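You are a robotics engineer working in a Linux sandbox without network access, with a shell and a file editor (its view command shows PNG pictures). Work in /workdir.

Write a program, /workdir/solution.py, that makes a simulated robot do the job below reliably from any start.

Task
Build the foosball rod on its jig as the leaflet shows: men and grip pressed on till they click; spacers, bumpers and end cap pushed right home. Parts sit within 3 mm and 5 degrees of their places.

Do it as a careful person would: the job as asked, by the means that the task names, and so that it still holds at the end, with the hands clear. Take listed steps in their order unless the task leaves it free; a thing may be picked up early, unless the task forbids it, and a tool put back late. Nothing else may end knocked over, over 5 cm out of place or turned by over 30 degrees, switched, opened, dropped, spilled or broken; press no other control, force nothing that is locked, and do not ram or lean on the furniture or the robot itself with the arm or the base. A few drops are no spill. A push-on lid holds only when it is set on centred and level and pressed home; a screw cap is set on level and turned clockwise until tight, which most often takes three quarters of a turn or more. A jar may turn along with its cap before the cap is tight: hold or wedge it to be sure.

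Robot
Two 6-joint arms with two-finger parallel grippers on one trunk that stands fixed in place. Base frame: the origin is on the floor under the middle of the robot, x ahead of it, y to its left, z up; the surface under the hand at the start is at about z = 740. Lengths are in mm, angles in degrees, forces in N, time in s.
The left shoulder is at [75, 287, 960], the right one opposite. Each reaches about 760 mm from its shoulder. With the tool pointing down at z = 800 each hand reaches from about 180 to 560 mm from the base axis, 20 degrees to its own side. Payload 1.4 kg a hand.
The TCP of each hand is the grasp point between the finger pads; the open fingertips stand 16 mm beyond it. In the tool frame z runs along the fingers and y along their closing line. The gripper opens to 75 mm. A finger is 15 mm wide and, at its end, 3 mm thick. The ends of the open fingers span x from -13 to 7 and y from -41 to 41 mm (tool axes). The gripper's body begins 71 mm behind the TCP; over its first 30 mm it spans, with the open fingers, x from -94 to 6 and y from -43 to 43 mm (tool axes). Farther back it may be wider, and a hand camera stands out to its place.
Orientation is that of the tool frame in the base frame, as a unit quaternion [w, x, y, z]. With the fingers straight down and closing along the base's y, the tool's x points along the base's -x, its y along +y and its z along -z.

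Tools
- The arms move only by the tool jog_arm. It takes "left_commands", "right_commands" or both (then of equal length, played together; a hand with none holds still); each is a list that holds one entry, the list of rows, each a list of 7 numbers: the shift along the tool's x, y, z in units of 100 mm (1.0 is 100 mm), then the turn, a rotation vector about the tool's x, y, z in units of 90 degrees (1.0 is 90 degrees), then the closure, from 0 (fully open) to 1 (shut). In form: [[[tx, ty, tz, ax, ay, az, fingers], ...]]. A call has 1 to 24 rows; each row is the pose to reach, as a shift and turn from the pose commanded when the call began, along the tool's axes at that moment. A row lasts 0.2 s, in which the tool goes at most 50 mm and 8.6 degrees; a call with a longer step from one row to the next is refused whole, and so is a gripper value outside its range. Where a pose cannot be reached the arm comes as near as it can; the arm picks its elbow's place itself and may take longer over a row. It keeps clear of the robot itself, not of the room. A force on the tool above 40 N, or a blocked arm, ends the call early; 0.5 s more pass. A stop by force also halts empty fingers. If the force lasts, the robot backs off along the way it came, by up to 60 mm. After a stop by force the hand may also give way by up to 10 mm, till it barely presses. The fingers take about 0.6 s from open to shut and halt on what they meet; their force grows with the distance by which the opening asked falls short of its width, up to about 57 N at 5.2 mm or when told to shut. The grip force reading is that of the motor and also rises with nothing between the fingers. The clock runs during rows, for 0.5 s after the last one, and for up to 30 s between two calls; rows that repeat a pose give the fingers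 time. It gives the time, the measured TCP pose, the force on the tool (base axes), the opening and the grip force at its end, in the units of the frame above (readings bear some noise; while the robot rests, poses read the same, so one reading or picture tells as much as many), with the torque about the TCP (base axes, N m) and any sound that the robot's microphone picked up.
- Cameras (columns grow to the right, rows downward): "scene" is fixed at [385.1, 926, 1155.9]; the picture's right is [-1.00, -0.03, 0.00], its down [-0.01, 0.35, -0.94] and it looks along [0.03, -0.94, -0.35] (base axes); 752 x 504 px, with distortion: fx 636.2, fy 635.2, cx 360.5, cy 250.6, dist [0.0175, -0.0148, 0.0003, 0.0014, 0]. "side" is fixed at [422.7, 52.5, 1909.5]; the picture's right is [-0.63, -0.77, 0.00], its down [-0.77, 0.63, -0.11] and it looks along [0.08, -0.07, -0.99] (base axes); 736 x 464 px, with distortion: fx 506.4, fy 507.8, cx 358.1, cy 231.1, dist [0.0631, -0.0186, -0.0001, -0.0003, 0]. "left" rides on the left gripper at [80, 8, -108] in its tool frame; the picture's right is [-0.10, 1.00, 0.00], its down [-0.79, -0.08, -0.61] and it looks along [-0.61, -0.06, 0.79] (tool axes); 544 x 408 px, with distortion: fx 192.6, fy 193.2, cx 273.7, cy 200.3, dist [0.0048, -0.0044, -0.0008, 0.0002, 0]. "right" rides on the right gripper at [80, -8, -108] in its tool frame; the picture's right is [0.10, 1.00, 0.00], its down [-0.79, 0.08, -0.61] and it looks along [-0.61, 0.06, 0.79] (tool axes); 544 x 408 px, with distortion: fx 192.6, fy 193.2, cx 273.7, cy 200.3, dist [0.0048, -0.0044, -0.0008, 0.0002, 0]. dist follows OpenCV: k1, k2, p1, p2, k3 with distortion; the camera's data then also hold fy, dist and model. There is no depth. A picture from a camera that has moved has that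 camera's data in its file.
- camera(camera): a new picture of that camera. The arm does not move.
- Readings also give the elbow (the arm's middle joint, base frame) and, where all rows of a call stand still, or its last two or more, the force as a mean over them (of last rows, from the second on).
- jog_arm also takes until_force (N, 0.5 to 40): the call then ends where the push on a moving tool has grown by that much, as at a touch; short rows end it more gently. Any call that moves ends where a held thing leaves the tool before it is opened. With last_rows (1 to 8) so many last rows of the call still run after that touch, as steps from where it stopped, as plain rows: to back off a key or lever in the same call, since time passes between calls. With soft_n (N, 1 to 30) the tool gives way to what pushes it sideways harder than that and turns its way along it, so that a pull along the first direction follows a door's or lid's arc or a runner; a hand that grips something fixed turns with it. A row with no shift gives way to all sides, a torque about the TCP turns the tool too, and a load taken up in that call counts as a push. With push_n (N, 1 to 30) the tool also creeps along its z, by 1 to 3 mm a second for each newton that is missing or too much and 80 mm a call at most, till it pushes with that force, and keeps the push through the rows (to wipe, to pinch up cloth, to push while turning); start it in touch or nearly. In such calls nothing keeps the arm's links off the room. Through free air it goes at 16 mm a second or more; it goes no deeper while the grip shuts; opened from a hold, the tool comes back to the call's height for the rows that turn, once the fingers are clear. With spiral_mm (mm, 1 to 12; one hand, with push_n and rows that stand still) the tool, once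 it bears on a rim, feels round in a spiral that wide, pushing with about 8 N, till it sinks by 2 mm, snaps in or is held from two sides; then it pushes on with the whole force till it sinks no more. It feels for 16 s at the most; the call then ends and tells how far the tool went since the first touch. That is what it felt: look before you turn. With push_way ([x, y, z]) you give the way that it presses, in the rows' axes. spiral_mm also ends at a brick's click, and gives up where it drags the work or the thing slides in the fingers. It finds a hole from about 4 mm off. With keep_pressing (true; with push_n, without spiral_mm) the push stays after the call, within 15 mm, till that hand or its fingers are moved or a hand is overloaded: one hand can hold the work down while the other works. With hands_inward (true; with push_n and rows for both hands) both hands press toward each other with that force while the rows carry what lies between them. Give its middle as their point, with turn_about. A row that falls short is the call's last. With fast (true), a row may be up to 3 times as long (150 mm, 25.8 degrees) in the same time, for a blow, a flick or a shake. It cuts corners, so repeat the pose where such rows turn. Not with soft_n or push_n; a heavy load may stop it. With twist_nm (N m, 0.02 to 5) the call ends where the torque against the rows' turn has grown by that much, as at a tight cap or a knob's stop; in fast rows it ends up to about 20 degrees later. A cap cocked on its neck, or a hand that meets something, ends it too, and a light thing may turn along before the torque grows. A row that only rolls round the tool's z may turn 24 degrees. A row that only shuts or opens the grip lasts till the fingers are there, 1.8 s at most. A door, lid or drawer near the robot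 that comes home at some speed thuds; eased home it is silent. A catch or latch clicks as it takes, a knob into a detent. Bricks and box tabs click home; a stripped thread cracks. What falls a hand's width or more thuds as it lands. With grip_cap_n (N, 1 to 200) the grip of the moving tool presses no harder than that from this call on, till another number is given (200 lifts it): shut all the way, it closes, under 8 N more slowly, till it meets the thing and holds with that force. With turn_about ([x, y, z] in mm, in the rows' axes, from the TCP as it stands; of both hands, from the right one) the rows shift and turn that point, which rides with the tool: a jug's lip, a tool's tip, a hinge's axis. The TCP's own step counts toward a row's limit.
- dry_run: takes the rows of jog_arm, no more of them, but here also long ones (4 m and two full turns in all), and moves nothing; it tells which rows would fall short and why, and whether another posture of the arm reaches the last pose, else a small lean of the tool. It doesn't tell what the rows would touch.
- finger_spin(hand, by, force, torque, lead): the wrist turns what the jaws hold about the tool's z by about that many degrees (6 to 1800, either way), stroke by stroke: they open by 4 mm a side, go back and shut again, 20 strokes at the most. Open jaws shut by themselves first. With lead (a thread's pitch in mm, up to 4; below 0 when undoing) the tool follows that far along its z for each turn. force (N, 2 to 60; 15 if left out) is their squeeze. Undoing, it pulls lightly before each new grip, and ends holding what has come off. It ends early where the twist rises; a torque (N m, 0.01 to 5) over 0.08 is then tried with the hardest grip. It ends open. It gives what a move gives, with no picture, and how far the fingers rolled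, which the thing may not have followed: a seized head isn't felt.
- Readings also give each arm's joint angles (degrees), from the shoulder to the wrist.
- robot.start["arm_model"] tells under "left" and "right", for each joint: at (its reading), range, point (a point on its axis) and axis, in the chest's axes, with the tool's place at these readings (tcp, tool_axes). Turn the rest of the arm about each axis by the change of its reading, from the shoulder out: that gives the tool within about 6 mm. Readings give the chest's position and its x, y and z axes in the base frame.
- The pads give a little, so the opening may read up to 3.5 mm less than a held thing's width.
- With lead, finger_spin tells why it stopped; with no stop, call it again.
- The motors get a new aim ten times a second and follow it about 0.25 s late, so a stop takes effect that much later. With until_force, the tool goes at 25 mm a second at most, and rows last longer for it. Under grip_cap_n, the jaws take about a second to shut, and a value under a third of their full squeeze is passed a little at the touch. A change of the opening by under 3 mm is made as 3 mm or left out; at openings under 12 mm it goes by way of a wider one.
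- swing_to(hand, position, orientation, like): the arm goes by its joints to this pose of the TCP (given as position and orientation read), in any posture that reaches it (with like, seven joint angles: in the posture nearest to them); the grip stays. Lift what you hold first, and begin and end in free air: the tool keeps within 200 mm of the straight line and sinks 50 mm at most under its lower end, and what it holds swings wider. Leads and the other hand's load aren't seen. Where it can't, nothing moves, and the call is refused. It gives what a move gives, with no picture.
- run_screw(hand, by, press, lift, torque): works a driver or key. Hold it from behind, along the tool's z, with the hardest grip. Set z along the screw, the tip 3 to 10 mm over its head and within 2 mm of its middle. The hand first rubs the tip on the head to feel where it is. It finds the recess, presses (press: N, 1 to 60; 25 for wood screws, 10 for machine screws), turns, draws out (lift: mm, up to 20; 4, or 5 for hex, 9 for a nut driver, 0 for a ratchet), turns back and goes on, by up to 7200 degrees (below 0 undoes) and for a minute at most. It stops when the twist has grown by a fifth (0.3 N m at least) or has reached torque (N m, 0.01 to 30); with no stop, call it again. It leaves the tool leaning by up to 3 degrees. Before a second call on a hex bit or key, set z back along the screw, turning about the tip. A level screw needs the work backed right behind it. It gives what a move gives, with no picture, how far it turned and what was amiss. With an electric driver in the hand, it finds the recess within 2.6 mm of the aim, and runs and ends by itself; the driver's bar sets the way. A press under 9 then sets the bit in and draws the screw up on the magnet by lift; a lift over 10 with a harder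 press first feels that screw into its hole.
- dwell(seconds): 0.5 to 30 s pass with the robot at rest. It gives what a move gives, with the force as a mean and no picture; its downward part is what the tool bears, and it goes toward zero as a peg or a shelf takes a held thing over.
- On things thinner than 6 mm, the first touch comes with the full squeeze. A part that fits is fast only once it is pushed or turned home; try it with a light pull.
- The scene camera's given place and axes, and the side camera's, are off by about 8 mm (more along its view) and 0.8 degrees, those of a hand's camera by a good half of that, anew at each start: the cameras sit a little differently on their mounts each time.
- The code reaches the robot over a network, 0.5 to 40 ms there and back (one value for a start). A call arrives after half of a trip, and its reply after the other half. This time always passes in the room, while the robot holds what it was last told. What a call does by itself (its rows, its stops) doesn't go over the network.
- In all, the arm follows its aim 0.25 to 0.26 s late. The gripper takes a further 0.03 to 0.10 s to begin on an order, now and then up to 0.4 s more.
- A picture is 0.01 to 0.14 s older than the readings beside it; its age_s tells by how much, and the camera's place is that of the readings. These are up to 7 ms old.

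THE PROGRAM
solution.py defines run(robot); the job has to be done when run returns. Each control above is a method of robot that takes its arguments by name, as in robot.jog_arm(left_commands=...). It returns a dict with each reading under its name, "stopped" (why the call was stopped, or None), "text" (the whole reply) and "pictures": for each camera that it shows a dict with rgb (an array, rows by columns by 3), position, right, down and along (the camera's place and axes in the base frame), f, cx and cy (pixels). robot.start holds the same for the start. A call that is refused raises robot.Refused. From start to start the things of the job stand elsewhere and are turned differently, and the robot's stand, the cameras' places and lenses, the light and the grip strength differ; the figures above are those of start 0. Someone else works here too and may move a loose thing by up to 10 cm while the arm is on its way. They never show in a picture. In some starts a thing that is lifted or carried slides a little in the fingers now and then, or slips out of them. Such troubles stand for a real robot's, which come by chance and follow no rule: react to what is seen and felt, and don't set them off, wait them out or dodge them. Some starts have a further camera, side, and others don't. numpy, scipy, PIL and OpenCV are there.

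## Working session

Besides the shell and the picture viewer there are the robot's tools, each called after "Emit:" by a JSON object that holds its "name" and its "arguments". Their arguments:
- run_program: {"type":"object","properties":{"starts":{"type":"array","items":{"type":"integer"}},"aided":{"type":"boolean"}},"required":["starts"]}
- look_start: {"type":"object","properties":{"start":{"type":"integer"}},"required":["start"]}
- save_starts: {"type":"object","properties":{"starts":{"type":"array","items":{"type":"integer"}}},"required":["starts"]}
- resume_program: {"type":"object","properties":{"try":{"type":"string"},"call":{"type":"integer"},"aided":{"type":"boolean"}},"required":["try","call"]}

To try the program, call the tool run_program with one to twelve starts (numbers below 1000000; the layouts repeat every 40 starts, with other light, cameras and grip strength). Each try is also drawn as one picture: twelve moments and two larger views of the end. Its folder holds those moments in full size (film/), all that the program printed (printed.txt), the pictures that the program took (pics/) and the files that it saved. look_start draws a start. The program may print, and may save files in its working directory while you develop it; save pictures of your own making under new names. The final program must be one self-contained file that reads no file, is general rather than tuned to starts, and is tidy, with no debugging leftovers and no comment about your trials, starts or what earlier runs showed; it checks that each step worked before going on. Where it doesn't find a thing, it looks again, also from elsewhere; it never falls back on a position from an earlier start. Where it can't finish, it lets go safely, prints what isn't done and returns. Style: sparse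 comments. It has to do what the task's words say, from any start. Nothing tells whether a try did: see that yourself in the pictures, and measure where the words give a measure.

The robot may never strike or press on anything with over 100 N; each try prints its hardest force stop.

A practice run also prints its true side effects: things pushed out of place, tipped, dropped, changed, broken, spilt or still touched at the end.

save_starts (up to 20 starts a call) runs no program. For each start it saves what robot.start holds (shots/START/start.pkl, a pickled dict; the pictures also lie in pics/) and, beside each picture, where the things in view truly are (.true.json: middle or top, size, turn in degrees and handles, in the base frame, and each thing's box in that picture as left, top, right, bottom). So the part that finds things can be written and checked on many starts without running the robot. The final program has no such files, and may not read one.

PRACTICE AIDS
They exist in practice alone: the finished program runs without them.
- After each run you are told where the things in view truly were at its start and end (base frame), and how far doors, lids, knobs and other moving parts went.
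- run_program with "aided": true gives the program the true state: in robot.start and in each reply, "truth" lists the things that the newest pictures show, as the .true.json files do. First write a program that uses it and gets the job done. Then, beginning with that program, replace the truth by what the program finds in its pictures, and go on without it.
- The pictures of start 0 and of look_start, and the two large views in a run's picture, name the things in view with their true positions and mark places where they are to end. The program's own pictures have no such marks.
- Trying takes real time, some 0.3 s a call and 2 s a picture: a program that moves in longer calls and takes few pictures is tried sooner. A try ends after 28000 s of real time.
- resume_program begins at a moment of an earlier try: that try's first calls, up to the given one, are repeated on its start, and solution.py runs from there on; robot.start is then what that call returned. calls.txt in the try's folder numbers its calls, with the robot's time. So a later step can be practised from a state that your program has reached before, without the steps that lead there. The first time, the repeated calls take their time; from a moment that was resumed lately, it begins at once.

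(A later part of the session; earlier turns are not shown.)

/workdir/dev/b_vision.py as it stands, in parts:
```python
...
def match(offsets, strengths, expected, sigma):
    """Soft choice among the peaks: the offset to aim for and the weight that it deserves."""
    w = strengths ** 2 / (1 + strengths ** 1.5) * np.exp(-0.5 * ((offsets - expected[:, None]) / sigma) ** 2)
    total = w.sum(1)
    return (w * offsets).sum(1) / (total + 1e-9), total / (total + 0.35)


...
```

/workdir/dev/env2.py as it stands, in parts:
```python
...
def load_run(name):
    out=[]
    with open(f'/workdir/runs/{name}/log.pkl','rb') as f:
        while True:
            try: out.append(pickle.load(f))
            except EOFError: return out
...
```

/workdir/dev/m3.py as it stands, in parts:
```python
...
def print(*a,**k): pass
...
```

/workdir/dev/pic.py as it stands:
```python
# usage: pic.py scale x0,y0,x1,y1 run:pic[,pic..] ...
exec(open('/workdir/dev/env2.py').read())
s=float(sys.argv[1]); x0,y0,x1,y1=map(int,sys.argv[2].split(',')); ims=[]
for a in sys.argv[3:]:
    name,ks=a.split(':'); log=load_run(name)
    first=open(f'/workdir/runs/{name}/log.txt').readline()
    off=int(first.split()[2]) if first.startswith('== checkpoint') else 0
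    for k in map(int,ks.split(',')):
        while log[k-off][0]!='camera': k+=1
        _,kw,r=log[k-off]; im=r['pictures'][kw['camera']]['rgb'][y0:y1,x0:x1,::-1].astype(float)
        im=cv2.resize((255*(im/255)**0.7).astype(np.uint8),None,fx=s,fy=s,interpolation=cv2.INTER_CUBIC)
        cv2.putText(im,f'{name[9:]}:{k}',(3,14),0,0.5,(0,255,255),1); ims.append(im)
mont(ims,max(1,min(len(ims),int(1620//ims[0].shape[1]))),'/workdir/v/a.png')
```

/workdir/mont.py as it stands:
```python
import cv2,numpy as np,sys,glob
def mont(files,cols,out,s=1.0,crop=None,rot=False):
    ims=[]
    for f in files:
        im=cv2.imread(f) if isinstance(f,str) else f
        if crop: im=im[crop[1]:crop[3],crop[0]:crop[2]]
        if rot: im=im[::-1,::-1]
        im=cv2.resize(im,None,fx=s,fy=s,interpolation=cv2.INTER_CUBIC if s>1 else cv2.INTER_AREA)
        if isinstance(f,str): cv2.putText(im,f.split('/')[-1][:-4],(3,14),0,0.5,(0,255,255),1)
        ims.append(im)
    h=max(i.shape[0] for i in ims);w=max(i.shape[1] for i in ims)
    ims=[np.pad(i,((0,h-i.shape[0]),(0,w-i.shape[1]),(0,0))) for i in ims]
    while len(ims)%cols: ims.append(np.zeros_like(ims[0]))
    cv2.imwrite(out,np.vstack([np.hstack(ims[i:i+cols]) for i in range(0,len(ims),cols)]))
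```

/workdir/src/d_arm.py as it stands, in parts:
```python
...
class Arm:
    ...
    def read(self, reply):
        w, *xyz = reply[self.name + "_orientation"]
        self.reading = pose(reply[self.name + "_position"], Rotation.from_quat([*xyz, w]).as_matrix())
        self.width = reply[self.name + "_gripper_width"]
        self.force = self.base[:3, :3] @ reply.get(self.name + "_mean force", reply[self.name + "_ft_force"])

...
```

Emit:
{"name": "run_program", "arguments": {"starts": [194,195,196,197,198,199,200,201,202,203,204,205]}}

```text
start 194: the program ran to its end; ended at 975 s after 663 calls; force stops 0; side effects: none; picture: runs/039_start194/film.png
truly, at the start (base frame, mm): plain man shell middle [389.0, 234.0, 747.0], turned -167.0 degrees; plain man shell middle [544.0, 332.0, 747.0], turned -165.0 degrees; plain man shell middle [380.0, 134.0, 747.0], turned -97.0 degrees; plain man shell middle [380.0, 72.0, 747.0], turned -88.0 degrees; plain man shell middle [377.0, 19.0, 747.0], turned -95.0 degrees; spare foosball rod middle [629.0, -30.0, 770.0], turned 0.0 degrees; spacer ring middle [360.0, 335.0, 769.0], turned 180.0 degrees; rod bumper middle [360.0, 400.0, 769.0], turned 121.0 degrees; rod end cap middle [424.0, 365.0, 768.0], turned 90.0 degrees; spacer ring middle [360.0, -395.0, 769.0], turned 0.0 degrees; rod bumper middle [394.0, -432.0, 758.0], turned -166.0 degrees; striped man shell middle [385.0, -53.0, 747.0], turned -89.0 degrees; striped man shell middle [382.0, -107.0, 747.0], turned 88.0 degrees; striped man shell middle [576.0, -399.0, 747.0], turned 1.0 degrees; striped man shell middle [381.0, -266.0, 747.0], turned -86.0 degrees; striped man shell middle [372.0, -325.0, 747.0], turned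 -98.0 degrees
truly, at the end (base frame, mm): plain man shell middle [527.0, 90.0, 781.0], turned -90.0 degrees; plain man shell middle [527.0, -30.0, 781.0], turned -90.0 degrees; plain man shell middle [527.0, 210.0, 781.0], turned -90.0 degrees; plain man shell middle [528.0, -150.0, 781.0], turned -90.0 degrees; plain man shell middle [528.0, -270.0, 781.0], turned -90.0 degrees; spare foosball rod middle [545.0, -29.0, 788.0], turned -180.0 degrees; spacer ring middle [545.0, 232.0, 787.0], turned -180.0 degrees; rod bumper middle [544.0, 247.0, 787.0], turned -180.0 degrees; rod end cap middle [545.0, 429.0, 787.0], turned -180.0 degrees; spacer ring middle [546.0, -290.0, 787.0], turned -180.0 degrees; rod bumper middle [546.0, -305.0, 787.0], turned -180.0 degrees; striped man shell middle [527.0, 210.0, 795.0], turned -90.0 degrees; striped man shell middle [527.0, 90.0, 795.0], turned -89.0 degrees; striped man shell middle [528.0, -150.0, 795.0], turned -90.0 degrees; striped man shell middle [527.0, -30.0, 795.0], turned -90.0 degrees; striped man shell middle [528.0, -270.0, 795.0], turned -90.0 degrees
Trouble with the striped shells: the striped shell isn't where it was expected.
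== end 663 t=974.6 cpu=85

start 195: the program ran to its end; ended at 968 s after 641 calls; force stops 0; side effects: none; picture: runs/039_start195/film.png
truly, at the start (base frame, mm): plain man shell middle [595.0, 407.0, 747.0], turned -8.0 degrees; plain man shell middle [550.0, 536.0, 747.0], turned -50.0 degrees; plain man shell middle [422.0, 260.0, 747.0], turned 173.0 degrees; plain man shell middle [440.0, 150.0, 747.0], turned -100.0 degrees; plain man shell middle [448.0, 67.0, 747.0], turned -90.0 degrees; spare foosball rod middle [679.0, 20.0, 770.0], turned 0.0 degrees; spacer ring middle [410.0, 380.0, 769.0], turned -180.0 degrees; rod bumper middle [438.0, 417.0, 758.0], turned -15.0 degrees; rod end cap middle [474.0, 415.0, 768.0], turned 90.0 degrees; spacer ring middle [418.0, -363.0, 758.0], turned 3.0 degrees; rod bumper middle [412.0, -404.0, 770.0], turned 25.0 degrees; striped man shell middle [440.0, -12.0, 747.0], turned -85.0 degrees; striped man shell middle [436.0, -77.0, 747.0], turned -96.0 degrees; striped man shell middle [423.0, -139.0, 747.0], turned -79.0 degrees; striped man shell middle [481.0, -513.0, 747.0], turned -1.0 degrees; striped man shell middle [430.0, -219.0, 747.0], turned -88.0 degrees
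truly, at the end (base frame, mm): plain man shell middle [577.0, 140.0, 781.0], turned -90.0 degrees; plain man shell middle [577.0, 20.0, 781.0], turned -90.0 degrees; plain man shell middle [577.0, 260.0, 781.0], turned -90.0 degrees; plain man shell middle [577.0, -100.0, 781.0], turned -90.0 degrees; plain man shell middle [577.0, -220.0, 781.0], turned -90.0 degrees; spare foosball rod middle [595.0, 21.0, 788.0], turned 180.0 degrees; spacer ring middle [595.0, 283.0, 787.0], turned 180.0 degrees; rod bumper middle [595.0, 298.0, 787.0], turned 0.0 degrees; rod end cap middle [595.0, 479.0, 787.0], turned 178.0 degrees; spacer ring middle [595.0, -240.0, 787.0], turned -180.0 degrees; rod bumper middle [595.0, -255.0, 787.0], turned 0.0 degrees; striped man shell middle [577.0, 260.0, 795.0], turned -90.0 degrees; striped man shell middle [577.0, 140.0, 795.0], turned -90.0 degrees; striped man shell middle [577.0, -99.0, 795.0], turned -90.0 degrees; striped man shell middle [577.0, 21.0, 795.0], turned -90.0 degrees; striped man shell middle [577.0, -219.0, 795.0], turned -90.0 degrees
== end 641 t=967.8 cpu=96

start 196: the program ran to its end; ended at 1208 s after 806 calls; force stops 1, the hardest at 40 N; side effects: none; picture: runs/039_start196/film.png
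truly, at the start (base frame, mm): plain man shell middle [422.0, 223.0, 747.0], turned -82.0 degrees; plain man shell middle [560.0, 299.0, 747.0], turned 14.0 degrees; plain man shell middle [439.0, 102.0, 747.0], turned 63.0 degrees; plain man shell middle [415.0, 16.0, 747.0], turned 100.0 degrees; plain man shell middle [443.0, -45.0, 747.0], turned -90.0 degrees; spare foosball rod middle [679.0, -80.0, 770.0], turned 0.0 degrees; spacer ring middle [416.0, 296.0, 757.0], turned -128.0 degrees; rod bumper middle [410.0, 340.0, 769.0], turned -28.0 degrees; rod end cap middle [474.0, 315.0, 768.0], turned 90.0 degrees; spacer ring middle [446.0, -464.0, 758.0], turned -177.0 degrees; rod bumper middle [410.0, -500.0, 769.0], turned 24.0 degrees; striped man shell middle [440.0, -103.0, 747.0], turned -99.0 degrees; striped man shell middle [422.0, -184.0, 747.0], turned -89.0 degrees; striped man shell middle [443.0, -245.0, 747.0], turned -90.0 degrees; striped man shell middle [421.0, -311.0, 747.0], turned 73.0 degrees; striped man shell middle [583.0, -462.0, 747.0], turned 64.0 degrees
truly, at the end (base frame, mm): plain man shell middle [577.0, 40.0, 781.0], turned -90.0 degrees; plain man shell middle [577.0, 160.0, 781.0], turned -90.0 degrees; plain man shell middle [578.0, -200.0, 781.0], turned -90.0 degrees; plain man shell middle [577.0, -80.0, 781.0], turned -90.0 degrees; plain man shell middle [578.0, -320.0, 781.0], turned -90.0 degrees; spare foosball rod middle [595.0, -79.0, 788.0], turned -180.0 degrees; spacer ring middle [595.0, 182.0, 787.0], turned -180.0 degrees; rod bumper middle [595.0, 198.0, 787.0], turned 180.0 degrees; rod end cap middle [594.0, 379.0, 787.0], turned 180.0 degrees; spacer ring middle [596.0, -340.0, 787.0], turned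 -180.0 degrees; rod bumper middle [595.0, -355.0, 787.0], turned 0.0 degrees; striped man shell middle [578.0, -200.0, 795.0], turned -89.0 degrees; striped man shell middle [577.0, -80.0, 795.0], turned -90.0 degrees; striped man shell middle [578.0, -320.0, 795.0], turned -89.0 degrees; striped man shell middle [577.0, 40.0, 795.0], turned -90.0 degrees; striped man shell middle [577.0, 160.0, 795.0], turned -90.0 degrees
Trouble with the left spacer: the hand was stopped on its way.
Trouble with the left spacer: the spacer slipped out of the hand.
== end 806 t=1207.5 cpu=115

start 197: the program ran to its end; ended at 1136 s after 817 calls; force stops 0; side effects: none; picture: runs/039_start197/film.png
truly, at the start (base frame, mm): plain man shell middle [416.0, 536.0, 747.0], turned -5.0 degrees; plain man shell middle [582.0, 405.0, 747.0], turned -61.0 degrees; plain man shell middle [447.0, 247.0, 747.0], turned 151.0 degrees; plain man shell middle [442.0, 136.0, 747.0], turned -87.0 degrees; plain man shell middle [406.0, 60.0, 747.0], turned 80.0 degrees; spare foosball rod middle [679.0, 20.0, 770.0], turned 0.0 degrees; spacer ring middle [410.0, 385.0, 769.0], turned 180.0 degrees; rod bumper middle [471.0, 446.0, 758.0], turned 0.0 degrees; rod end cap middle [474.0, 415.0, 768.0], turned 90.0 degrees; spacer ring middle [418.0, -368.0, 758.0], turned -9.0 degrees; rod bumper middle [410.0, -400.0, 769.0], turned 24.0 degrees; striped man shell middle [437.0, -18.0, 747.0], turned -91.0 degrees; striped man shell middle [430.0, -76.0, 747.0], turned -97.0 degrees; striped man shell middle [438.0, -138.0, 747.0], turned -86.0 degrees; striped man shell middle [441.0, -213.0, 747.0], turned -89.0 degrees; striped man shell middle [583.0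, -337.0, 747.0], turned 62.0 degrees
truly, at the end (base frame, mm): plain man shell middle [577.0, 140.0, 781.0], turned -90.0 degrees; plain man shell middle [577.0, 20.0, 781.0], turned -90.0 degrees; plain man shell middle [577.0, 260.0, 781.0], turned -90.0 degrees; plain man shell middle [578.0, -220.0, 781.0], turned -90.0 degrees; plain man shell middle [578.0, -100.0, 781.0], turned -90.0 degrees; spare foosball rod middle [595.0, 21.0, 788.0], turned -180.0 degrees; spacer ring middle [595.0, 282.0, 787.0], turned 0.0 degrees; rod bumper middle [594.0, 297.0, 787.0], turned 0.0 degrees; rod end cap middle [594.0, 479.0, 787.0], turned -180.0 degrees; spacer ring middle [596.0, -240.0, 787.0], turned 0.0 degrees; rod bumper middle [596.0, -255.0, 787.0], turned 0.0 degrees; striped man shell middle [577.0, 140.0, 795.0], turned -90.0 degrees; striped man shell middle [577.0, 20.0, 795.0], turned -90.0 degrees; striped man shell middle [578.0, -100.0, 795.0], turned -90.0 degrees; striped man shell middle [578.0, -220.0, 795.0], turned -90.0 degrees; striped man shell middle [577.0, 260.0, 795.0], turned -90.0 degrees
Trouble with the plain shells: the plain shell doesn't go home.
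== end 817 t=1135.5 cpu=98

start 198: the program ran to its end; ended at 951 s after 643 calls; force stops 0; side effects: none; picture: runs/039_start198/film.png
truly, at the start (base frame, mm): plain man shell middle [399.0, 234.0, 747.0], turned -22.0 degrees; plain man shell middle [617.0, 386.0, 747.0], turned 17.0 degrees; plain man shell middle [429.0, 111.0, 747.0], turned -103.0 degrees; plain man shell middle [427.0, 18.0, 747.0], turned -75.0 degrees; plain man shell middle [489.0, 255.0, 747.0], turned 168.0 degrees; spare foosball rod middle [679.0, -30.0, 770.0], turned 0.0 degrees; spacer ring middle [432.0, 353.0, 758.0], turned 179.0 degrees; rod bumper middle [410.0, 390.0, 769.0], turned -28.0 degrees; rod end cap middle [474.0, 365.0, 768.0], turned 90.0 degrees; spacer ring middle [410.0, -395.0, 769.0], turned 0.0 degrees; rod bumper middle [415.0, -424.0, 758.0], turned -180.0 degrees; striped man shell middle [431.0, -64.0, 747.0], turned 111.0 degrees; striped man shell middle [437.0, -133.0, 747.0], turned -93.0 degrees; striped man shell middle [434.0, -190.0, 747.0], turned -82.0 degrees; striped man shell middle [624.0, -375.0, 747.0], turned 95.0 degrees; striped man shell middle [417.0, -299.0, 747.0], turned 115.0 degrees
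truly, at the end (base frame, mm): plain man shell middle [577.0, 90.0, 781.0], turned -90.0 degrees; plain man shell middle [577.0, -150.0, 781.0], turned -90.0 degrees; plain man shell middle [577.0, -30.0, 781.0], turned -90.0 degrees; plain man shell middle [578.0, -270.0, 781.0], turned -90.0 degrees; plain man shell middle [577.0, 210.0, 781.0], turned -90.0 degrees; spare foosball rod middle [595.0, -29.0, 788.0], turned -180.0 degrees; spacer ring middle [595.0, 232.0, 787.0], turned -180.0 degrees; rod bumper middle [594.0, 248.0, 787.0], turned -180.0 degrees; rod end cap middle [594.0, 429.0, 787.0], turned 180.0 degrees; spacer ring middle [596.0, -290.0, 787.0], turned -176.0 degrees; rod bumper middle [596.0, -306.0, 787.0], turned 0.0 degrees; striped man shell middle [577.0, -30.0, 795.0], turned -90.0 degrees; striped man shell middle [577.0, -150.0, 795.0], turned -90.0 degrees; striped man shell middle [578.0, -270.0, 795.0], turned -89.0 degrees; striped man shell middle [577.0, 210.0, 795.0], turned -90.0 degrees; striped man shell middle [577.0, 90.0, 795.0], turned -90.0 degrees
== end 643 t=951.0 cpu=84

start 199: the program ran to its end; ended at 1024 s after 681 calls; force stops 0; side effects: none; picture: runs/039_start199/film.png
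truly, at the start (base frame, mm): plain man shell middle [389.0, 380.0, 747.0], turned -100.0 degrees; plain man shell middle [370.0, 286.0, 747.0], turned 83.0 degrees; plain man shell middle [550.0, 463.0, 747.0], turned -162.0 degrees; plain man shell middle [393.0, 199.0, 747.0], turned -104.0 degrees; plain man shell middle [384.0, 111.0, 747.0], turned -80.0 degrees; spare foosball rod middle [629.0, 70.0, 770.0], turned 0.0 degrees; spacer ring middle [360.0, 435.0, 769.0], turned 180.0 degrees; rod bumper middle [360.0, 458.0, 757.0], turned -89.0 degrees; rod end cap middle [424.0, 465.0, 768.0], turned 90.0 degrees; spacer ring middle [360.0, -295.0, 769.0], turned 0.0 degrees; rod bumper middle [360.0, -350.0, 769.0], turned 24.0 degrees; striped man shell middle [377.0, 36.0, 747.0], turned 100.0 degrees; striped man shell middle [394.0, -28.0, 747.0], turned -86.0 degrees; striped man shell middle [375.0, -95.0, 747.0], turned -103.0 degrees; striped man shell middle [374.0, -178.0, 747.0], turned -88.0 degrees; striped man shell middle [382.0, -227.0, 747.0], turned -89.0 degrees
truly, at the end (base frame, mm): plain man shell middle [527.0, 190.0, 781.0], turned -90.0 degrees; plain man shell middle [528.0, -50.0, 781.0], turned -90.0 degrees; plain man shell middle [527.0, 310.0, 781.0], turned -90.0 degrees; plain man shell middle [527.0, 70.0, 781.0], turned -90.0 degrees; plain man shell middle [528.0, -170.0, 781.0], turned -90.0 degrees; spare foosball rod middle [545.0, 71.0, 788.0], turned -180.0 degrees; spacer ring middle [545.0, 332.0, 787.0], turned 180.0 degrees; rod bumper middle [545.0, 348.0, 787.0], turned -1.0 degrees; rod end cap middle [544.0, 529.0, 787.0], turned 179.0 degrees; spacer ring middle [546.0, -190.0, 787.0], turned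 0.0 degrees; rod bumper middle [546.0, -206.0, 787.0], turned 0.0 degrees; striped man shell middle [527.0, 70.0, 795.0], turned -89.0 degrees; striped man shell middle [527.0, 310.0, 795.0], turned -90.0 degrees; striped man shell middle [527.0, 190.0, 795.0], turned -90.0 degrees; striped man shell middle [528.0, -170.0, 795.0], turned -90.0 degrees; striped man shell middle [528.0, -50.0, 795.0], turned -89.0 degrees
Trouble with the left bumper: the bumper wasn't between the jaws.
Trouble with the left bumper: the bumper sits badly in the hand.
== end 681 t=1023.5 cpu=90

start 200: the program ran to its end; ended at 984 s after 652 calls; force stops 0; side effects: none; picture: runs/039_start200/film.png
truly, at the start (base frame, mm): plain man shell middle [363.0, 291.0, 747.0], turned 36.0 degrees; plain man shell middle [444.0, 150.0, 747.0], turned -96.0 degrees; plain man shell middle [591.0, 377.0, 747.0], turned -125.0 degrees; plain man shell middle [435.0, 76.0, 747.0], turned -104.0 degrees; plain man shell middle [440.0, -4.0, 747.0], turned -99.0 degrees; spare foosball rod middle [679.0, -30.0, 770.0], turned 0.0 degrees; spacer ring middle [414.0, 351.0, 758.0], turned 172.0 degrees; rod bumper middle [410.0, 390.0, 769.0], turned -28.0 degrees; rod end cap middle [474.0, 365.0, 768.0], turned 90.0 degrees; spacer ring middle [445.0, -412.0, 757.0], turned 166.0 degrees; rod bumper middle [410.0, -450.0, 769.0], turned 24.0 degrees; striped man shell middle [424.0, -69.0, 747.0], turned -87.0 degrees; striped man shell middle [447.0, -121.0, 747.0], turned -90.0 degrees; striped man shell middle [427.0, -194.0, 747.0], turned -99.0 degrees; striped man shell middle [448.0, -253.0, 747.0], turned -89.0 degrees; striped man shell middle [569.0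, -392.0, 747.0], turned 74.0 degrees
truly, at the end (base frame, mm): plain man shell middle [578.0, -150.0, 781.0], turned -90.0 degrees; plain man shell middle [577.0, 210.0, 781.0], turned -90.0 degrees; plain man shell middle [577.0, -30.0, 781.0], turned -90.0 degrees; plain man shell middle [577.0, 90.0, 781.0], turned -90.0 degrees; plain man shell middle [578.0, -270.0, 781.0], turned -90.0 degrees; spare foosball rod middle [595.0, -29.0, 788.0], turned -180.0 degrees; spacer ring middle [595.0, 232.0, 787.0], turned 180.0 degrees; rod bumper middle [595.0, 247.0, 787.0], turned 180.0 degrees; rod end cap middle [594.0, 429.0, 787.0], turned 180.0 degrees; spacer ring middle [596.0, -290.0, 787.0], turned 0.0 degrees; rod bumper middle [596.0, -305.0, 787.0], turned 0.0 degrees; striped man shell middle [577.0, 90.0, 795.0], turned -90.0 degrees; striped man shell middle [577.0, -30.0, 795.0], turned -90.0 degrees; striped man shell middle [578.0, -270.0, 795.0], turned -89.0 degrees; striped man shell middle [578.0, -150.0, 795.0], turned -90.0 degrees; striped man shell middle [577.0, 210.0, 795.0], turned -90.0 degrees
Trouble with the right spacer: the hand doesn't get where it should.
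== end 652 t=984.3 cpu=85

start 201: the program ran to its end; ended at 1002 s after 681 calls; force stops 0; side effects: none; picture: runs/039_start201/film.png
truly, at the start (base frame, mm): plain man shell middle [350.0, 354.0, 747.0], turned 157.0 degrees; plain man shell middle [429.0, 357.0, 747.0], turned -172.0 degrees; plain man shell middle [532.0, 541.0, 747.0], turned 100.0 degrees; plain man shell middle [375.0, 227.0, 747.0], turned 100.0 degrees; plain man shell middle [399.0, 135.0, 747.0], turned -85.0 degrees; spare foosball rod middle [629.0, 120.0, 770.0], turned 0.0 degrees; spacer ring middle [360.0, 485.0, 769.0], turned 180.0 degrees; rod bumper middle [360.0, 540.0, 769.0], turned -28.0 degrees; rod end cap middle [424.0, 515.0, 768.0], turned 90.0 degrees; spacer ring middle [360.0, -245.0, 769.0], turned 0.0 degrees; rod bumper middle [360.0, -300.0, 769.0], turned 24.0 degrees; striped man shell middle [376.0, -24.0, 747.0], turned -87.0 degrees; striped man shell middle [382.0, -169.0, 747.0], turned -83.0 degrees; striped man shell middle [367.0, 51.0, 747.0], turned -87.0 degrees; striped man shell middle [381.0, -92.0, 747.0], turned -79.0 degrees; striped man shell middle [522.0, -279.0, 747.0], turned 132.0 degrees
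truly, at the end (base frame, mm): plain man shell middle [527.0, 120.0, 781.0], turned -90.0 degrees; plain man shell middle [527.0, 240.0, 781.0], turned -90.0 degrees; plain man shell middle [528.0, 0.0, 781.0], turned -90.0 degrees; plain man shell middle [528.0, -120.0, 781.0], turned -90.0 degrees; plain man shell middle [527.0, 360.0, 781.0], turned -90.0 degrees; spare foosball rod middle [545.0, 121.0, 788.0], turned -180.0 degrees; spacer ring middle [544.0, 382.0, 787.0], turned -180.0 degrees; rod bumper middle [544.0, 397.0, 787.0], turned -180.0 degrees; rod end cap middle [544.0, 580.0, 787.0], turned -180.0 degrees; spacer ring middle [546.0, -140.0, 787.0], turned 0.0 degrees; rod bumper middle [545.0, -156.0, 787.0], turned 0.0 degrees; striped man shell middle [527.0, 120.0, 795.0], turned -90.0 degrees; striped man shell middle [528.0, -120.0, 795.0], turned -90.0 degrees; striped man shell middle [527.0, 240.0, 795.0], turned -89.0 degrees; striped man shell middle [528.0, 0.0, 795.0], turned -90.0 degrees; striped man shell middle [527.0, 360.0, 795.0], turned -89.0 degrees
== end 681 t=1002.4 cpu=85

start 202: the program ran to its end; ended at 1057 s after 724 calls; force stops 0; side effects: none; picture: runs/039_start202/film.png
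truly, at the start (base frame, mm): plain man shell middle [578.0, 373.0, 747.0], turned 141.0 degrees; plain man shell middle [442.0, 186.0, 747.0], turned -21.0 degrees; plain man shell middle [419.0, 91.0, 747.0], turned 90.0 degrees; plain man shell middle [452.0, 21.0, 747.0], turned -90.0 degrees; plain man shell middle [439.0, -61.0, 747.0], turned -71.0 degrees; spare foosball rod middle [679.0, -80.0, 770.0], turned 0.0 degrees; spacer ring middle [443.0, 315.0, 749.0], turned 78.0 degrees; rod bumper middle [472.0, 355.0, 758.0], turned 35.0 degrees; rod end cap middle [474.0, 315.0, 768.0], turned 90.0 degrees; spacer ring middle [410.0, -445.0, 769.0], turned 0.0 degrees; rod bumper middle [438.0, -478.0, 758.0], turned 11.0 degrees; striped man shell middle [452.0, -130.0, 747.0], turned -92.0 degrees; striped man shell middle [449.0, -195.0, 747.0], turned -90.0 degrees; striped man shell middle [443.0, -245.0, 747.0], turned -90.0 degrees; striped man shell middle [426.0, -309.0, 747.0], turned -83.0 degrees; striped man shell middle [603.0, -535.0, 747.0], turned 29.0 degrees
truly, at the end (base frame, mm): plain man shell middle [577.0, 40.0, 781.0], turned -90.0 degrees; plain man shell middle [577.0, 160.0, 781.0], turned -90.0 degrees; plain man shell middle [577.0, -80.0, 781.0], turned -90.0 degrees; plain man shell middle [578.0, -200.0, 781.0], turned -90.0 degrees; plain man shell middle [578.0, -320.0, 781.0], turned -90.0 degrees; spare foosball rod middle [595.0, -79.0, 788.0], turned -180.0 degrees; spacer ring middle [594.0, 182.0, 787.0], turned -180.0 degrees; rod bumper middle [594.0, 198.0, 787.0], turned -1.0 degrees; rod end cap middle [594.0, 379.0, 787.0], turned 180.0 degrees; spacer ring middle [596.0, -340.0, 787.0], turned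 0.0 degrees; rod bumper middle [596.0, -355.0, 787.0], turned -180.0 degrees; striped man shell middle [577.0, 40.0, 795.0], turned -90.0 degrees; striped man shell middle [577.0, -80.0, 795.0], turned -90.0 degrees; striped man shell middle [578.0, -200.0, 795.0], turned -90.0 degrees; striped man shell middle [578.0, -320.0, 795.0], turned -90.0 degrees; striped man shell middle [577.0, 160.0, 795.0], turned -90.0 degrees
Trouble with the plain shells: the plain shell isn't where it was expected.
Trouble with the right bumper: the bumper isn't where it was expected.
== end 724 t=1057.0 cpu=95

start 203: the program ran to its end; ended at 1219 s after 869 calls; force stops 0; side effects: none; picture: runs/039_start203/film.png
truly, at the start (base frame, mm): plain man shell middle [614.0, 330.0, 747.0], turned 129.0 degrees; plain man shell middle [608.0, 488.0, 747.0], turned -64.0 degrees; plain man shell middle [481.0, 161.0, 747.0], turned 123.0 degrees; plain man shell middle [472.0, 76.0, 747.0], turned -87.0 degrees; plain man shell middle [502.0, 3.0, 747.0], turned -90.0 degrees; spare foosball rod middle [729.0, -30.0, 770.0], turned 0.0 degrees; spacer ring middle [460.0, 335.0, 769.0], turned 180.0 degrees; rod bumper middle [460.0, 386.0, 769.0], turned 137.0 degrees; rod end cap middle [524.0, 365.0, 768.0], turned 90.0 degrees; spacer ring middle [460.0, -395.0, 769.0], turned 0.0 degrees; rod bumper middle [495.0, -458.0, 758.0], turned 180.0 degrees; striped man shell middle [479.0, -64.0, 747.0], turned -110.0 degrees; striped man shell middle [463.0, -203.0, 747.0], turned 98.0 degrees; striped man shell middle [431.0, -435.0, 747.0], turned 11.0 degrees; striped man shell middle [651.0, -470.0, 747.0], turned -21.0 degrees; striped man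 shell middle [477.0, -310.0, 747.0], turned -84.0 degrees
truly, at the end (base frame, mm): plain man shell middle [627.0, -30.0, 781.0], turned -90.0 degrees; plain man shell middle [627.0, 90.0, 781.0], turned -90.0 degrees; plain man shell middle [628.0, -150.0, 781.0], turned -90.0 degrees; plain man shell middle [627.0, 210.0, 781.0], turned -90.0 degrees; plain man shell middle [628.0, -270.0, 781.0], turned -90.0 degrees; spare foosball rod middle [645.0, -29.0, 788.0], turned -180.0 degrees; spacer ring middle [645.0, 232.0, 787.0], turned -180.0 degrees; rod bumper middle [644.0, 247.0, 787.0], turned -180.0 degrees; rod end cap middle [644.0, 429.0, 787.0], turned 178.0 degrees; spacer ring middle [646.0, -290.0, 787.0], turned 0.0 degrees; rod bumper middle [646.0, -305.0, 787.0], turned -180.0 degrees; striped man shell middle [627.0, 210.0, 795.0], turned -90.0 degrees; striped man shell middle [627.0, 90.0, 795.0], turned -89.0 degrees; striped man shell middle [627.0, -30.0, 795.0], turned -89.0 degrees; striped man shell middle [628.0, -150.0, 795.0], turned -91.0 degrees; striped man shell middle [628.0, -270.0, 795.0], turned -89.0 degrees
Trouble with the plain shells: the plain shell doesn't go home.
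Trouble with the striped shells: the striped shell doesn't go home.
== end 869 t=1219.0 cpu=110

start 204: the program ran to its end; ended at 1039 s after 688 calls; force stops 0; side effects: none; picture: runs/039_start204/film.png
truly, at the start (base frame, mm): plain man shell middle [335.0, 209.0, 747.0], turned -82.0 degrees; plain man shell middle [329.0, 101.0, 747.0], turned -102.0 degrees; plain man shell middle [492.0, 313.0, 747.0], turned -156.0 degrees; plain man shell middle [336.0, 26.0, 747.0], turned -93.0 degrees; plain man shell middle [332.0, -43.0, 747.0], turned -82.0 degrees; spare foosball rod middle [579.0, -80.0, 770.0], turned 0.0 degrees; spacer ring middle [338.0, 280.0, 757.0], turned 18.0 degrees; rod bumper middle [320.0, 298.0, 760.0], turned -78.0 degrees; rod end cap middle [374.0, 315.0, 768.0], turned 90.0 degrees; spacer ring middle [310.0, -445.0, 769.0], turned 0.0 degrees; rod bumper middle [308.0, -495.0, 770.0], turned 158.0 degrees; striped man shell middle [341.0, -113.0, 747.0], turned -84.0 degrees; striped man shell middle [345.0, -185.0, 747.0], turned -88.0 degrees; striped man shell middle [341.0, -277.0, 747.0], turned -91.0 degrees; striped man shell middle [288.0, -381.0, 747.0], turned -28.0 degrees; striped man shell middle [312.0, -600.0, 747.0], turned 8.0 degrees
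truly, at the end (base frame, mm): plain man shell middle [477.0, 160.0, 781.0], turned -90.0 degrees; plain man shell middle [478.0, -200.0, 781.0], turned -90.0 degrees; plain man shell middle [477.0, 40.0, 781.0], turned -90.0 degrees; plain man shell middle [477.0, -80.0, 781.0], turned -90.0 degrees; plain man shell middle [478.0, -320.0, 781.0], turned -90.0 degrees; spare foosball rod middle [495.0, -79.0, 788.0], turned -180.0 degrees; spacer ring middle [494.0, 182.0, 787.0], turned -180.0 degrees; rod bumper middle [494.0, 198.0, 787.0], turned -1.0 degrees; rod end cap middle [494.0, 379.0, 787.0], turned -180.0 degrees; spacer ring middle [496.0, -340.0, 787.0], turned 0.0 degrees; rod bumper middle [496.0, -355.0, 787.0], turned 0.0 degrees; striped man shell middle [477.0, 160.0, 795.0], turned -90.0 degrees; striped man shell middle [478.0, -200.0, 795.0], turned -90.0 degrees; striped man shell middle [478.0, -320.0, 795.0], turned -89.0 degrees; striped man shell middle [477.0, -80.0, 795.0], turned -90.0 degrees; striped man shell middle [477.0, 40.0, 795.0], turned -90.0 degrees
Trouble with the striped shells: the striped shell doesn't go home.
== end 688 t=1038.7 cpu=93

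start 205: the program ran to its end; ended at 906 s after 609 calls; force stops 0; side effects: none; picture: runs/039_start205/film.png
truly, at the start (base frame, mm): plain man shell middle [456.0, 288.0, 747.0], turned 12.0 degrees; plain man shell middle [592.0, 408.0, 747.0], turned -40.0 degrees; plain man shell middle [423.0, 186.0, 747.0], turned -80.0 degrees; plain man shell middle [435.0, 105.0, 747.0], turned -96.0 degrees; plain man shell middle [429.0, 35.0, 747.0], turned -84.0 degrees; spare foosball rod middle [679.0, 20.0, 770.0], turned 0.0 degrees; spacer ring middle [410.0, 385.0, 769.0], turned 180.0 degrees; rod bumper middle [394.0, 411.0, 753.0], turned -112.0 degrees; rod end cap middle [474.0, 415.0, 768.0], turned 90.0 degrees; spacer ring middle [410.0, -345.0, 769.0], turned 0.0 degrees; rod bumper middle [410.0, -400.0, 769.0], turned 24.0 degrees; striped man shell middle [443.0, -46.0, 747.0], turned -85.0 degrees; striped man shell middle [565.0, -438.0, 747.0], turned 23.0 degrees; striped man shell middle [431.0, -113.0, 747.0], turned -78.0 degrees; striped man shell middle [434.0, -219.0, 747.0], turned -81.0 degrees; striped man shell middle [575.0, -322.0, 747.0], turned 100.0 degrees
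truly, at the end (base frame, mm): plain man shell middle [577.0, 260.0, 781.0], turned -90.0 degrees; plain man shell middle [577.0, 20.0, 781.0], turned -90.0 degrees; plain man shell middle [577.0, 140.0, 781.0], turned -90.0 degrees; plain man shell middle [578.0, -100.0, 781.0], turned -90.0 degrees; plain man shell middle [578.0, -220.0, 781.0], turned -90.0 degrees; spare foosball rod middle [595.0, 21.0, 788.0], turned -180.0 degrees; spacer ring middle [594.0, 282.0, 787.0], turned -180.0 degrees; rod bumper middle [594.0, 297.0, 787.0], turned -180.0 degrees; rod end cap middle [594.0, 479.0, 787.0], turned 179.0 degrees; spacer ring middle [596.0, -240.0, 787.0], turned 179.0 degrees; rod bumper middle [596.0, -255.0, 787.0], turned 0.0 degrees; striped man shell middle [577.0, 20.0, 795.0], turned -90.0 degrees; striped man shell middle [577.0, 140.0, 795.0], turned -90.0 degrees; striped man shell middle [578.0, -100.0, 795.0], turned -90.0 degrees; striped man shell middle [578.0, -220.0, 795.0], turned -90.0 degrees; striped man shell middle [577.0, 260.0, 795.0], turned -90.0 degrees
== end 609 t=906.2 cpu=79
```

```bash
cd /workdir; python3 - <<'EOF'
import glob,re
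for f in sorted(glob.glob('/workdir/runs/039_start*/log.txt')):
    L=open(f).read().splitlines(); cur=None; out=[]
    for l in L:
        m=re.match(r'(spacer|bumper|cap|grip) at .* (left|right) grasp',l)
        if m: cur=[m.group(1),m.group(2),[],0,[]]; out.append(cur)
        elif l.startswith('    drive') and cur:
            p=l.split(); cur[2].append((float(p[1]),float(p[3])))
        elif l.startswith('    gripped') and cur and cur[2]: cur[2].append('G')
        elif l.startswith('TAP') and cur: cur[3]+=1
        elif cur and ('left at' in l or 'HEARD' in l): cur[4].append(l.strip()[-28:])
    for k,a,seq,taps,end in out:
        s=''
        for e in seq:
            if e=='G': s+=' |G|'
            elif e[1]>140: s+=f' {e[0]:.0f}:{e[1]:.0f}'
        if k in('bumper','grip') or '3:' in s or taps>2: print(f.split('/')[-2][9:],k,a[0],'taps',taps,s[:150],end if k=='grip' else '')
EOF
ls runs/039_start194/film; grep -v "look right\|look left\|   shell \[\|TRUE" runs/039_start196/log.txt | grep -B22 -A30 "STOP" | cut -c1-190
```

```text
194 bumper l taps 1  0:176 3:155 0:141 |G| 
194 bumper r taps 3  0:176 3:152 
194 grip r taps 1  ['HEARD 652 heard: snap', ' [   0.8 -440.2   47.9] True']
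195 bumper l taps 2  0:172 0:152 
195 bumper r taps 2  0:185 3:170 1:150 
195 grip r taps 2  ['HEARD 630 heard: snap', ' [   0.9 -440.1   48.1] True']
196 bumper l taps 2  0:171 0:154 
196 bumper r taps 2  0:174 1:155 
196 grip r taps 2  ['HEARD 795 heard: snap', ' [   0.9 -439.6   48.2] True']
197 bumper l taps 1  0:171 0:152 
197 bumper r taps 1  0:176 3:155 0:142 
197 grip r taps 5  ['HEARD 806 heard: snap', ' [  -0.5 -441.6   47.1] True']
198 bumper l taps 1  0:172 0:154 
198 bumper r taps 1  0:170 0:150 
198 grip r taps 1  ['HEARD 632 heard: snap', ' [  -0.2 -442.1   47.8] True']
199 bumper l taps 0  
199 bumper l taps 0  
199 bumper l taps 1  0:173 0:154 
199 bumper r taps 1  0:172 0:152 
199 grip r taps 1  |G| ['[  -0.4 -486.2   47.2] False', 'HEARD 670 heard: snap', ' [  -0.7 -441.7   47.5] True']
200 bumper l taps 2  0:175 3:152 
200 bumper r taps 1  0:180 3:161 0:145 
200 grip r taps 1  |G| ['[  -0.7 -493.3   45.8] False', 'HEARD 641 heard: snap', ' [  -0.7 -441.1   46.7] True']
201 bumper l taps 1  0:179 3:154 0:142 
201 bumper r taps 3  0:170 0:150 
201 grip r taps 1  |G| ['[  -1.2 -489.9   46.7] False', 'HEARD 670 heard: snap', ' [  -0.6 -441.1   47.4] True']
202 bumper l taps 1  0:168 0:149 |G| 
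202 bumper r taps 0  
202 bumper r taps 1  0:173 1:155 
202 grip r taps 1  ['HEARD 713 heard: snap', ' [  -0.4 -439.2   45.8] True']
203 bumper l taps 1  0:170 0:151 |G| 
203 bumper r taps 1  0:172 3:145 
203 grip r taps 1  ['HEARD 858 heard: snap', ' [   0.1 -440.5   46.5] True']
204 bumper l taps 1  0:171 0:149 
204 bumper r taps 1  0:182 3:165 
204 grip r taps 1  ['HEARD 677 heard: snap', ' [   0.8 -440.1   47.8] True']
205 bumper l taps 1  0:169 0:148 
205 bumper r taps 2  0:167 0:146 
205 grip r taps 1  ['HEARD 598 heard: snap', ' [   0.7 -440.    47.8] True']
00_0s.png
01_56s.png
02_86s.png
03_127s.png
04_184s.png
05_229s.png
06_327s.png
07_411s.png
08_569s.png
09_784s.png
10_874s.png
11_975s.png
    travel [-2.8  1.2 -1.7  0.3 -0.1  0.2]
    [pic 456]    in hand 2 0.57 394 [-1.  -0.1 -0.5 -0.2 -0.6 -0.1] 0.44 0.55 0.57 0.58 0.62
    settle 0 [[0.2, 0.2, 0.8]]
    [pic 458]    in hand 0 0.53 394 [-0.1  0.   0.   0.2 -0.1 -0.1] 0.53 0.53 0.52
    over [-0.9 -1.  -0.9 -0.1 -0.2 -0.1]
    settle 1 [[-0.6, 0.1, 0.1]]
    [pic 460]    in hand 0 0.53 394 [-0.1  0.  -0.  -0.  -0.1 -0.1] 0.53 0.53 0.51
    over [ 0.4 -0.3 -0.1 -0.1 -0.2  0. ]
    [pic 462]    in hand 0 0.54 394 [-0.1  0.   0.   0.  -0.1 -0. ] 0.54 0.53 0.52
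    down [ 2.1 -0.9  1.  -0.2  0.2  0. ] [-0.9  0.4  1.7]
    HEARD 463 heard: snap
    press 19 [0.7 0.5 0.8]
== checkpoint 467 t=695.4 cpu=92
spacer at [-182.  371.   18.] [0.41 0.88 0.23] left grasp 12 cost 1.0
    travel [ 1.4 -1.7  0.2 -0.1 -0.1  0. ]
    [pic 469]    travel [ 1.2 -1.1  1.9 -0.1 -0.5 -0.1]
    refind 0.47 81 [ -0.9  -2.   -0.2 -14.    5.5   3.5]
    refind 0.34 87 [ 1.4 -0.1 -0.1  7.  -1.   1.4]
    settle 0 [[-0.4, 0.2, 0.7]]
    settle 1 [[0.4, 0.2, 1.3]]
    gripped 26.0 0 [-0.8  1.2 -1.2  0.3  0.6  0.4]
    [pic 481]    in hand 0 0.19 94 [-0.2  0.  -0.5  0.  -1.3  0. ] 0.19 0.19 0.20 0.23 0.32
  STOP stopped in row 3 (left hand): the force on the tool passed its limit at 40 N (the readings are from after the stop); the commanded pose is now the mea
Trouble with the left spacer: the hand was stopped on its way.
== checkpoint 482 t=720.0 cpu=93
    stage at [-185.   365.    28.6] [ 68. -68.  70.] 0.14581289732049008
  STOP stopped in row 21 (left hand): the held thing left the tool; the commanded pose is now the measured one
Trouble with the left spacer: the spacer slipped out of the hand.
== checkpoint 484 t=726.5 cpu=93
    travel [-0.7  1.2 -0.8  0.   0.2 -0.2]
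    travel [-4.3  2.1  4.1  0.2 -0.3  0.6]
    rod 0.39 1480 [ 0.1 -0.6 -0.9 -0.   0.8  0. ] pins 0 0 0.00 at [ 0.1 -0.6 -0.4 -0.   0.8  0. ]
    travel [ 1.5 -0.6 -2.6  0.1  0.2  0.2]
    travel [ 1.1 -0.4 -0.2 -0.1 -0.3  0.1]
    travel [-1.5  0.6 -1.4 -0.   0.2  0.2]
    travel [ 0.3  0.  -0.6  0.2 -0.1  0.2]
    travel [-0.8 -1.1 -1.1  0.3 -0.1 -0. ]
    travel [ 1.  -0.3 -1.8  0.3  0.   0.1]
    travel [-2.5 -1.8 -1.7  0.1  0.1 -0.1]
    travel [ 0.8  0.6  4.4 -0.1 -0.4  0. ]
   threaded spacer 1 252.0 -0.55 fit 0.00 -5.3
    travel [-0.7 -0.1  1.7  0.2  0.1  0.4]
    travel [ 0.7  0.5  2.9  0.1 -0.3 -0.1]
   threaded spacer -1 252.0 -0.56 fit 0.12 -3.5
   tube [-164.  384.   26.] spacer [-163.  384.   18.] [-0.26 -0.96  0.06] area 356 fit 0.62 274
    travel [ 2.2  1.7  1.6 -0.  -0.  -0.2]
    travel [-1.1  0.4 -0.7 -0.   0.3 -0.1]
    travel [-0.1  0.4  0.6  0.  -0.1 -0. ]
   tube [-164.  384.   26.] spacer [-163.  384.   19.] [-0.23 -0.97  0.05] area 280 fit 0.61 281
missing []
spacer at [-163.  384.   17.] [-0.23 -0.97  0.  ] left grasp 251 cost 1.1
    travel [-2.7 -2.3 -1.7 -0.   0.3  0.1]
    [pic 524]    travel [ 1.4 -0.7  1.4  0.2 -0.1  0. ]
    refind 0.75 103 [-0.4 -0.2  0.  -4.8  1.4 -0.1]
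    refind 0.48 129 [-0.5  0.3  0.  -4.3  0.8  1.7]
    settle 1 [[-0.1, -0.1, 0.6]]
    settle 2 [[-1.0, -0.3, -1.5]]
```

View /workdir/runs/039_start196/film.png

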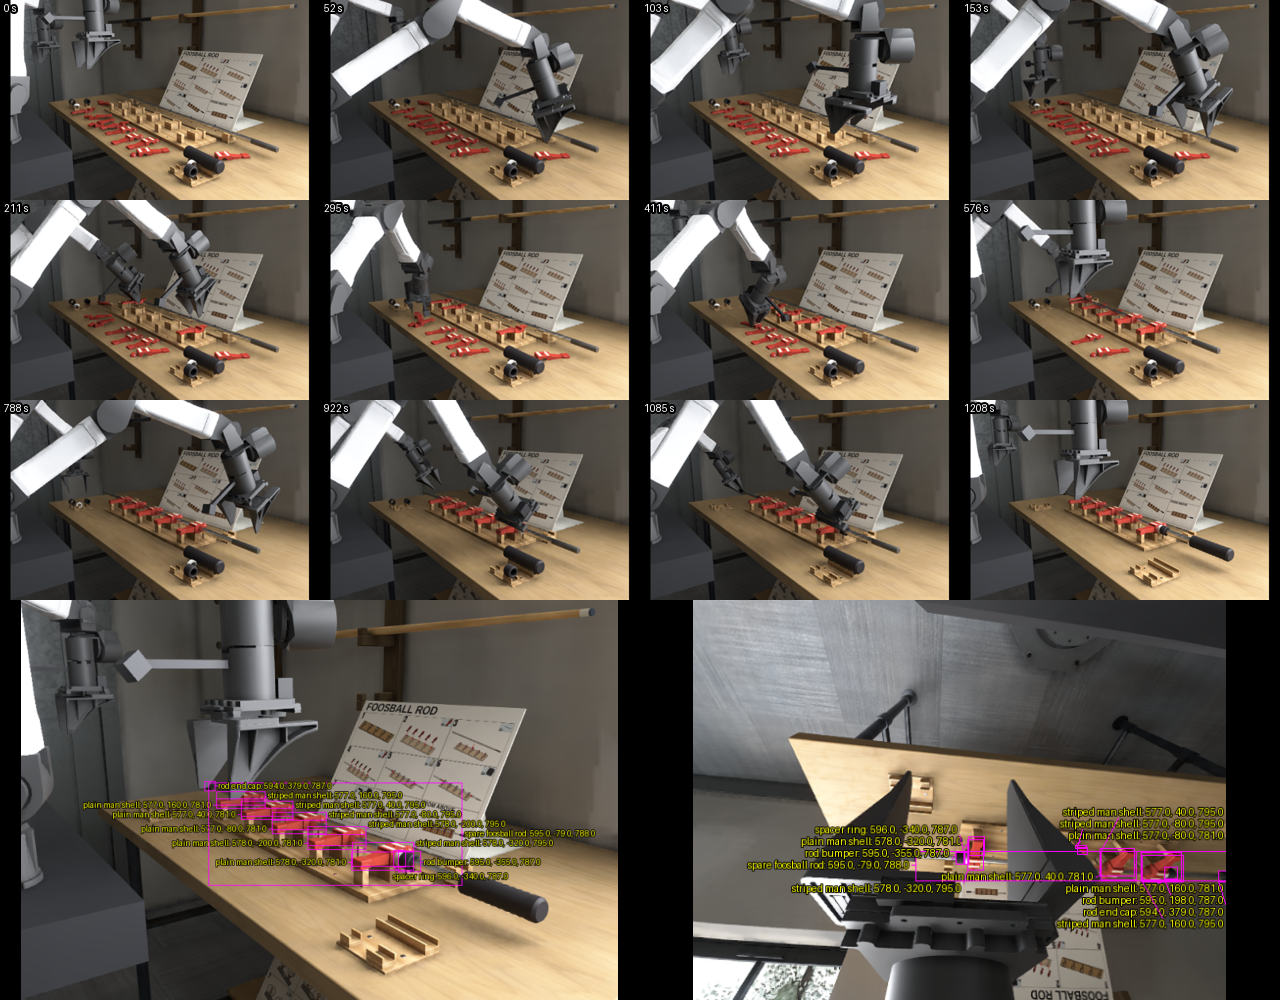

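```bash
cd /workdir; python3 dev/pic.py 3.4 195,90,350,240 039_start196:471,473,481; python3 - <<'EOF'
exec(open('/workdir/dev/env2.py').read())
log=load_run('039_start196')
for k in range(474,487):
    n,kw,r=log[k]
    if n=='jog_arm': print(k,r['left_position'],r['left_gripper_width'],r['left_gripper_force'],r['left_ft_force'],str(r['stopped'])[:60])
EOF
for s in 199 200; do echo == $s; grep -v "look right\|look left\|   shell \[\|TRUE\|travel \[" runs/039_start$s/log.txt | grep -B12 -A8 "Trouble" | cut -c1-170; done
```

```text
475 [410.0, 282.8, 780.0] 41.2 0.1 [-0.7, -0.7, -0.7] None
476 [410.6, 282.6, 761.0] 41.2 0.0 [0.9, 0.2, 1.0] None
477 [410.3, 282.2, 761.3] 41.2 0.1 [-1.3, -0.1, 0.1] None
478 [409.9, 283.2, 761.6] 26.0 27.3 [1.0, 0.5, -0.2] None
479 [409.9, 283.6, 761.4] 26.0 26.9 [-0.6, -0.5, 1.0] None
480 [408.7, 283.1, 763.4] 26.0 27.7 [8.0, 3.8, -22.5] None
482 [409.9, 282.8, 762.9] 25.8 27.6 [-0.5, 0.0, 3.4] stopped in row 3 (left hand): the force on the tool passed i
483 [409.6, 282.9, 763.1] 25.8 27.7 [0.5, 0.7, -2.9] None
484 [407.3, 284.7, 801.0] 0.0 28.6 [0.8, -0.2, -0.6] stopped in row 21 (left hand): the held thing left the tool;
485 [407.0, 285.2, 800.9] 0.0 29.0 [0.6, 0.3, -0.2] None
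486 [407.1, 285.2, 801.2] 40.0 0.0 [-0.5, -0.2, 0.1] None
== 199
    drive 0 5 1.3 [ 0.3 -0.3 -0.4 -0.2 -0.4] [ 1.07 -1.45  0.48] 25.7 
    drive 3 5 0.7 [ 0.1 -0.1 -0.2 -0.3 -0.5] [ 0.31 -4.38  0.42] 25.7 
    drive 6 5 -2.0 [ 0.3  0.4 -0.2 -0.4  0.2] [ 0.69 -6.01  0.15] 25.7 
    refind 0.72 23 [-0.1  0.3 -0.1  0.1 -0.  -0.1]
    left at [  -0.1 -259.7   47.3] True
== checkpoint 404 t=616.8 cpu=69
bumper at [-185.  388.   19.] [-0.02 -0.47 -0.88] left grasp 12 cost 1.1
    refind 0.69 73 [-0.2 -2.9 -1.6  0.1  1.5 -0.8]
    refind 0.76 103 [-0.3 -0.2 -1.4 12.8 -3.1 -1.8]
    settle 0 [[-0.3, 0.7, 0.7]]
    settle 2 [[-7.4, 0.2, -10.7]]
    gripped 3.6 0 [ 7.4 -0.4  9.8 -2.5  0.2 -2.7]
Trouble with the left bumper: the bumper wasn't between the jaws.
== checkpoint 416 t=633.1 cpu=70
   threaded bumper 1 262.0 -0.52 fit 0.11 -0.8
   threaded bumper -1 262.0 -0.54 fit 0.12 1.4
   tube [-192.  392.   26.] bumper [-190.  392.   14.] [-0.   -0.01 -1.  ] area 676 fit 0.50 210
   tube [-192.  392.   26.] bumper [-191.  393.   17.] [ 0.02  0.46 -0.89] area 575 fit 0.38 222
missing []
bumper at [-191.  393.   18.] [ 0.02  0.46 -0.89] left grasp 201 cost 1.4
    refind 0.55 135 [-2.7  1.3 -0.7 -9.5  7.8  3.5]
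    refind 0.50 104 [ 0.3 -0.2 -0.4 -2.9  6.5  1.9]
    settle 0 [[0.2, 1.0, -0.3]]
    settle 2 [[1.5, 2.3, -0.5]]
    gripped 24.1 0 [ 1.5  2.1 -0.8  0.3  0.2  0.4]
    [pic 463]    in hand 4 0.73 44 [  2.6   0.    2.4   0.8 -14.5  -0.8] 0.35 0.35 0.51 0.53 0.73
Trouble with the left bumper: the bumper sits badly in the hand.
== checkpoint 463 t=704.9 cpu=75
    stage at [-185.   365.    28.6] [-68. -69. -69.] 0.12698932197595506
    [pic 467]    in hand 0 0.76 44 [-0.1 -0.  -0.5 -0.  -1.6  0.1] 0.76 0.76 0.76 0.79 0.80
    settle 0 [[0.8, 0.3, 0.3]]
    refind 0.71 97 [-0.4 -1.7 -0.2  1.   1.2 -0.5]
    rod 0.50 1454 [-0.1 -0.3 -0.6  0.2  0.2  0.3] pins 0 0 0.00 at [-0.1 -0.3 -0.1  0.2  0.2  0.3]
missing []
bumper at [-185.  364.   29.] [-0.01  1.    0.  ] left grasp 97 cost 0.9
== 200
    drive 0 45 20.9 [ 0.9 -0.5  0.  -0.1 -0. ] [ 1.07  0.28 -0.49] 25.6 
    drive 0 21 -0.1 [ 0.7  0.2  0.5 -0.2  0.1] [ 1.37 -0.08 -0.7 ] 25.6 
    drive 0 5 -0.2 [ 1.2 -0.4  0.7 -0.   0.7] [-0.82  1.17  0.15] 25.6 
    drive 3 5 -0.8 [ 1.1 -0.1  0.4 -0.1  0.7] [0.54 3.81 0.54] 25.6 
    drive 6 5 -1.4 [ 0.5 -0.1  0.3 -0.1  0.5] [-0.34  6.56 -0.45] 25.6 
    refind 0.72 23 [-0.6 -0.1 -0.4  0.   0.1 -0. ]
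    left at [ -0.6 259.9  47. ] True
== checkpoint 372 t=576.6 cpu=67
restage spacer at [-151. -382.   21.] right grasp 1352 cost 3.3
    refind 0.77 37 [-3.4  1.7 -2.9 -2.1 -6.4  2.1]
    refind 0.58 23 [-1.  -0.5  0.5 -0.2 -0.1  1.5]
    settle 2 [[4.6, -2.8, 16.5]]
Trouble with the right spacer: the hand doesn't get where it should.
== checkpoint 379 t=587.0 cpu=68
missing []
restage spacer at [-156. -381.   17.] right grasp 1354 cost 3.4
    refind 0.59 110 [ 4.  -0.4  1.   0.5  1.5  0.1]
    refind 0.63 113 [ 1.1 -0.4  0.4 -1.5 -0.1 -0.1]
    settle 1 [[-0.3, -0.2, -0.6]]
    settle 0 [[-0.3, -0.2, -0.5]]
    gripped 9.8 0 [ 0.8  0.1 -0.2 -0.   0.1  0.1]
```

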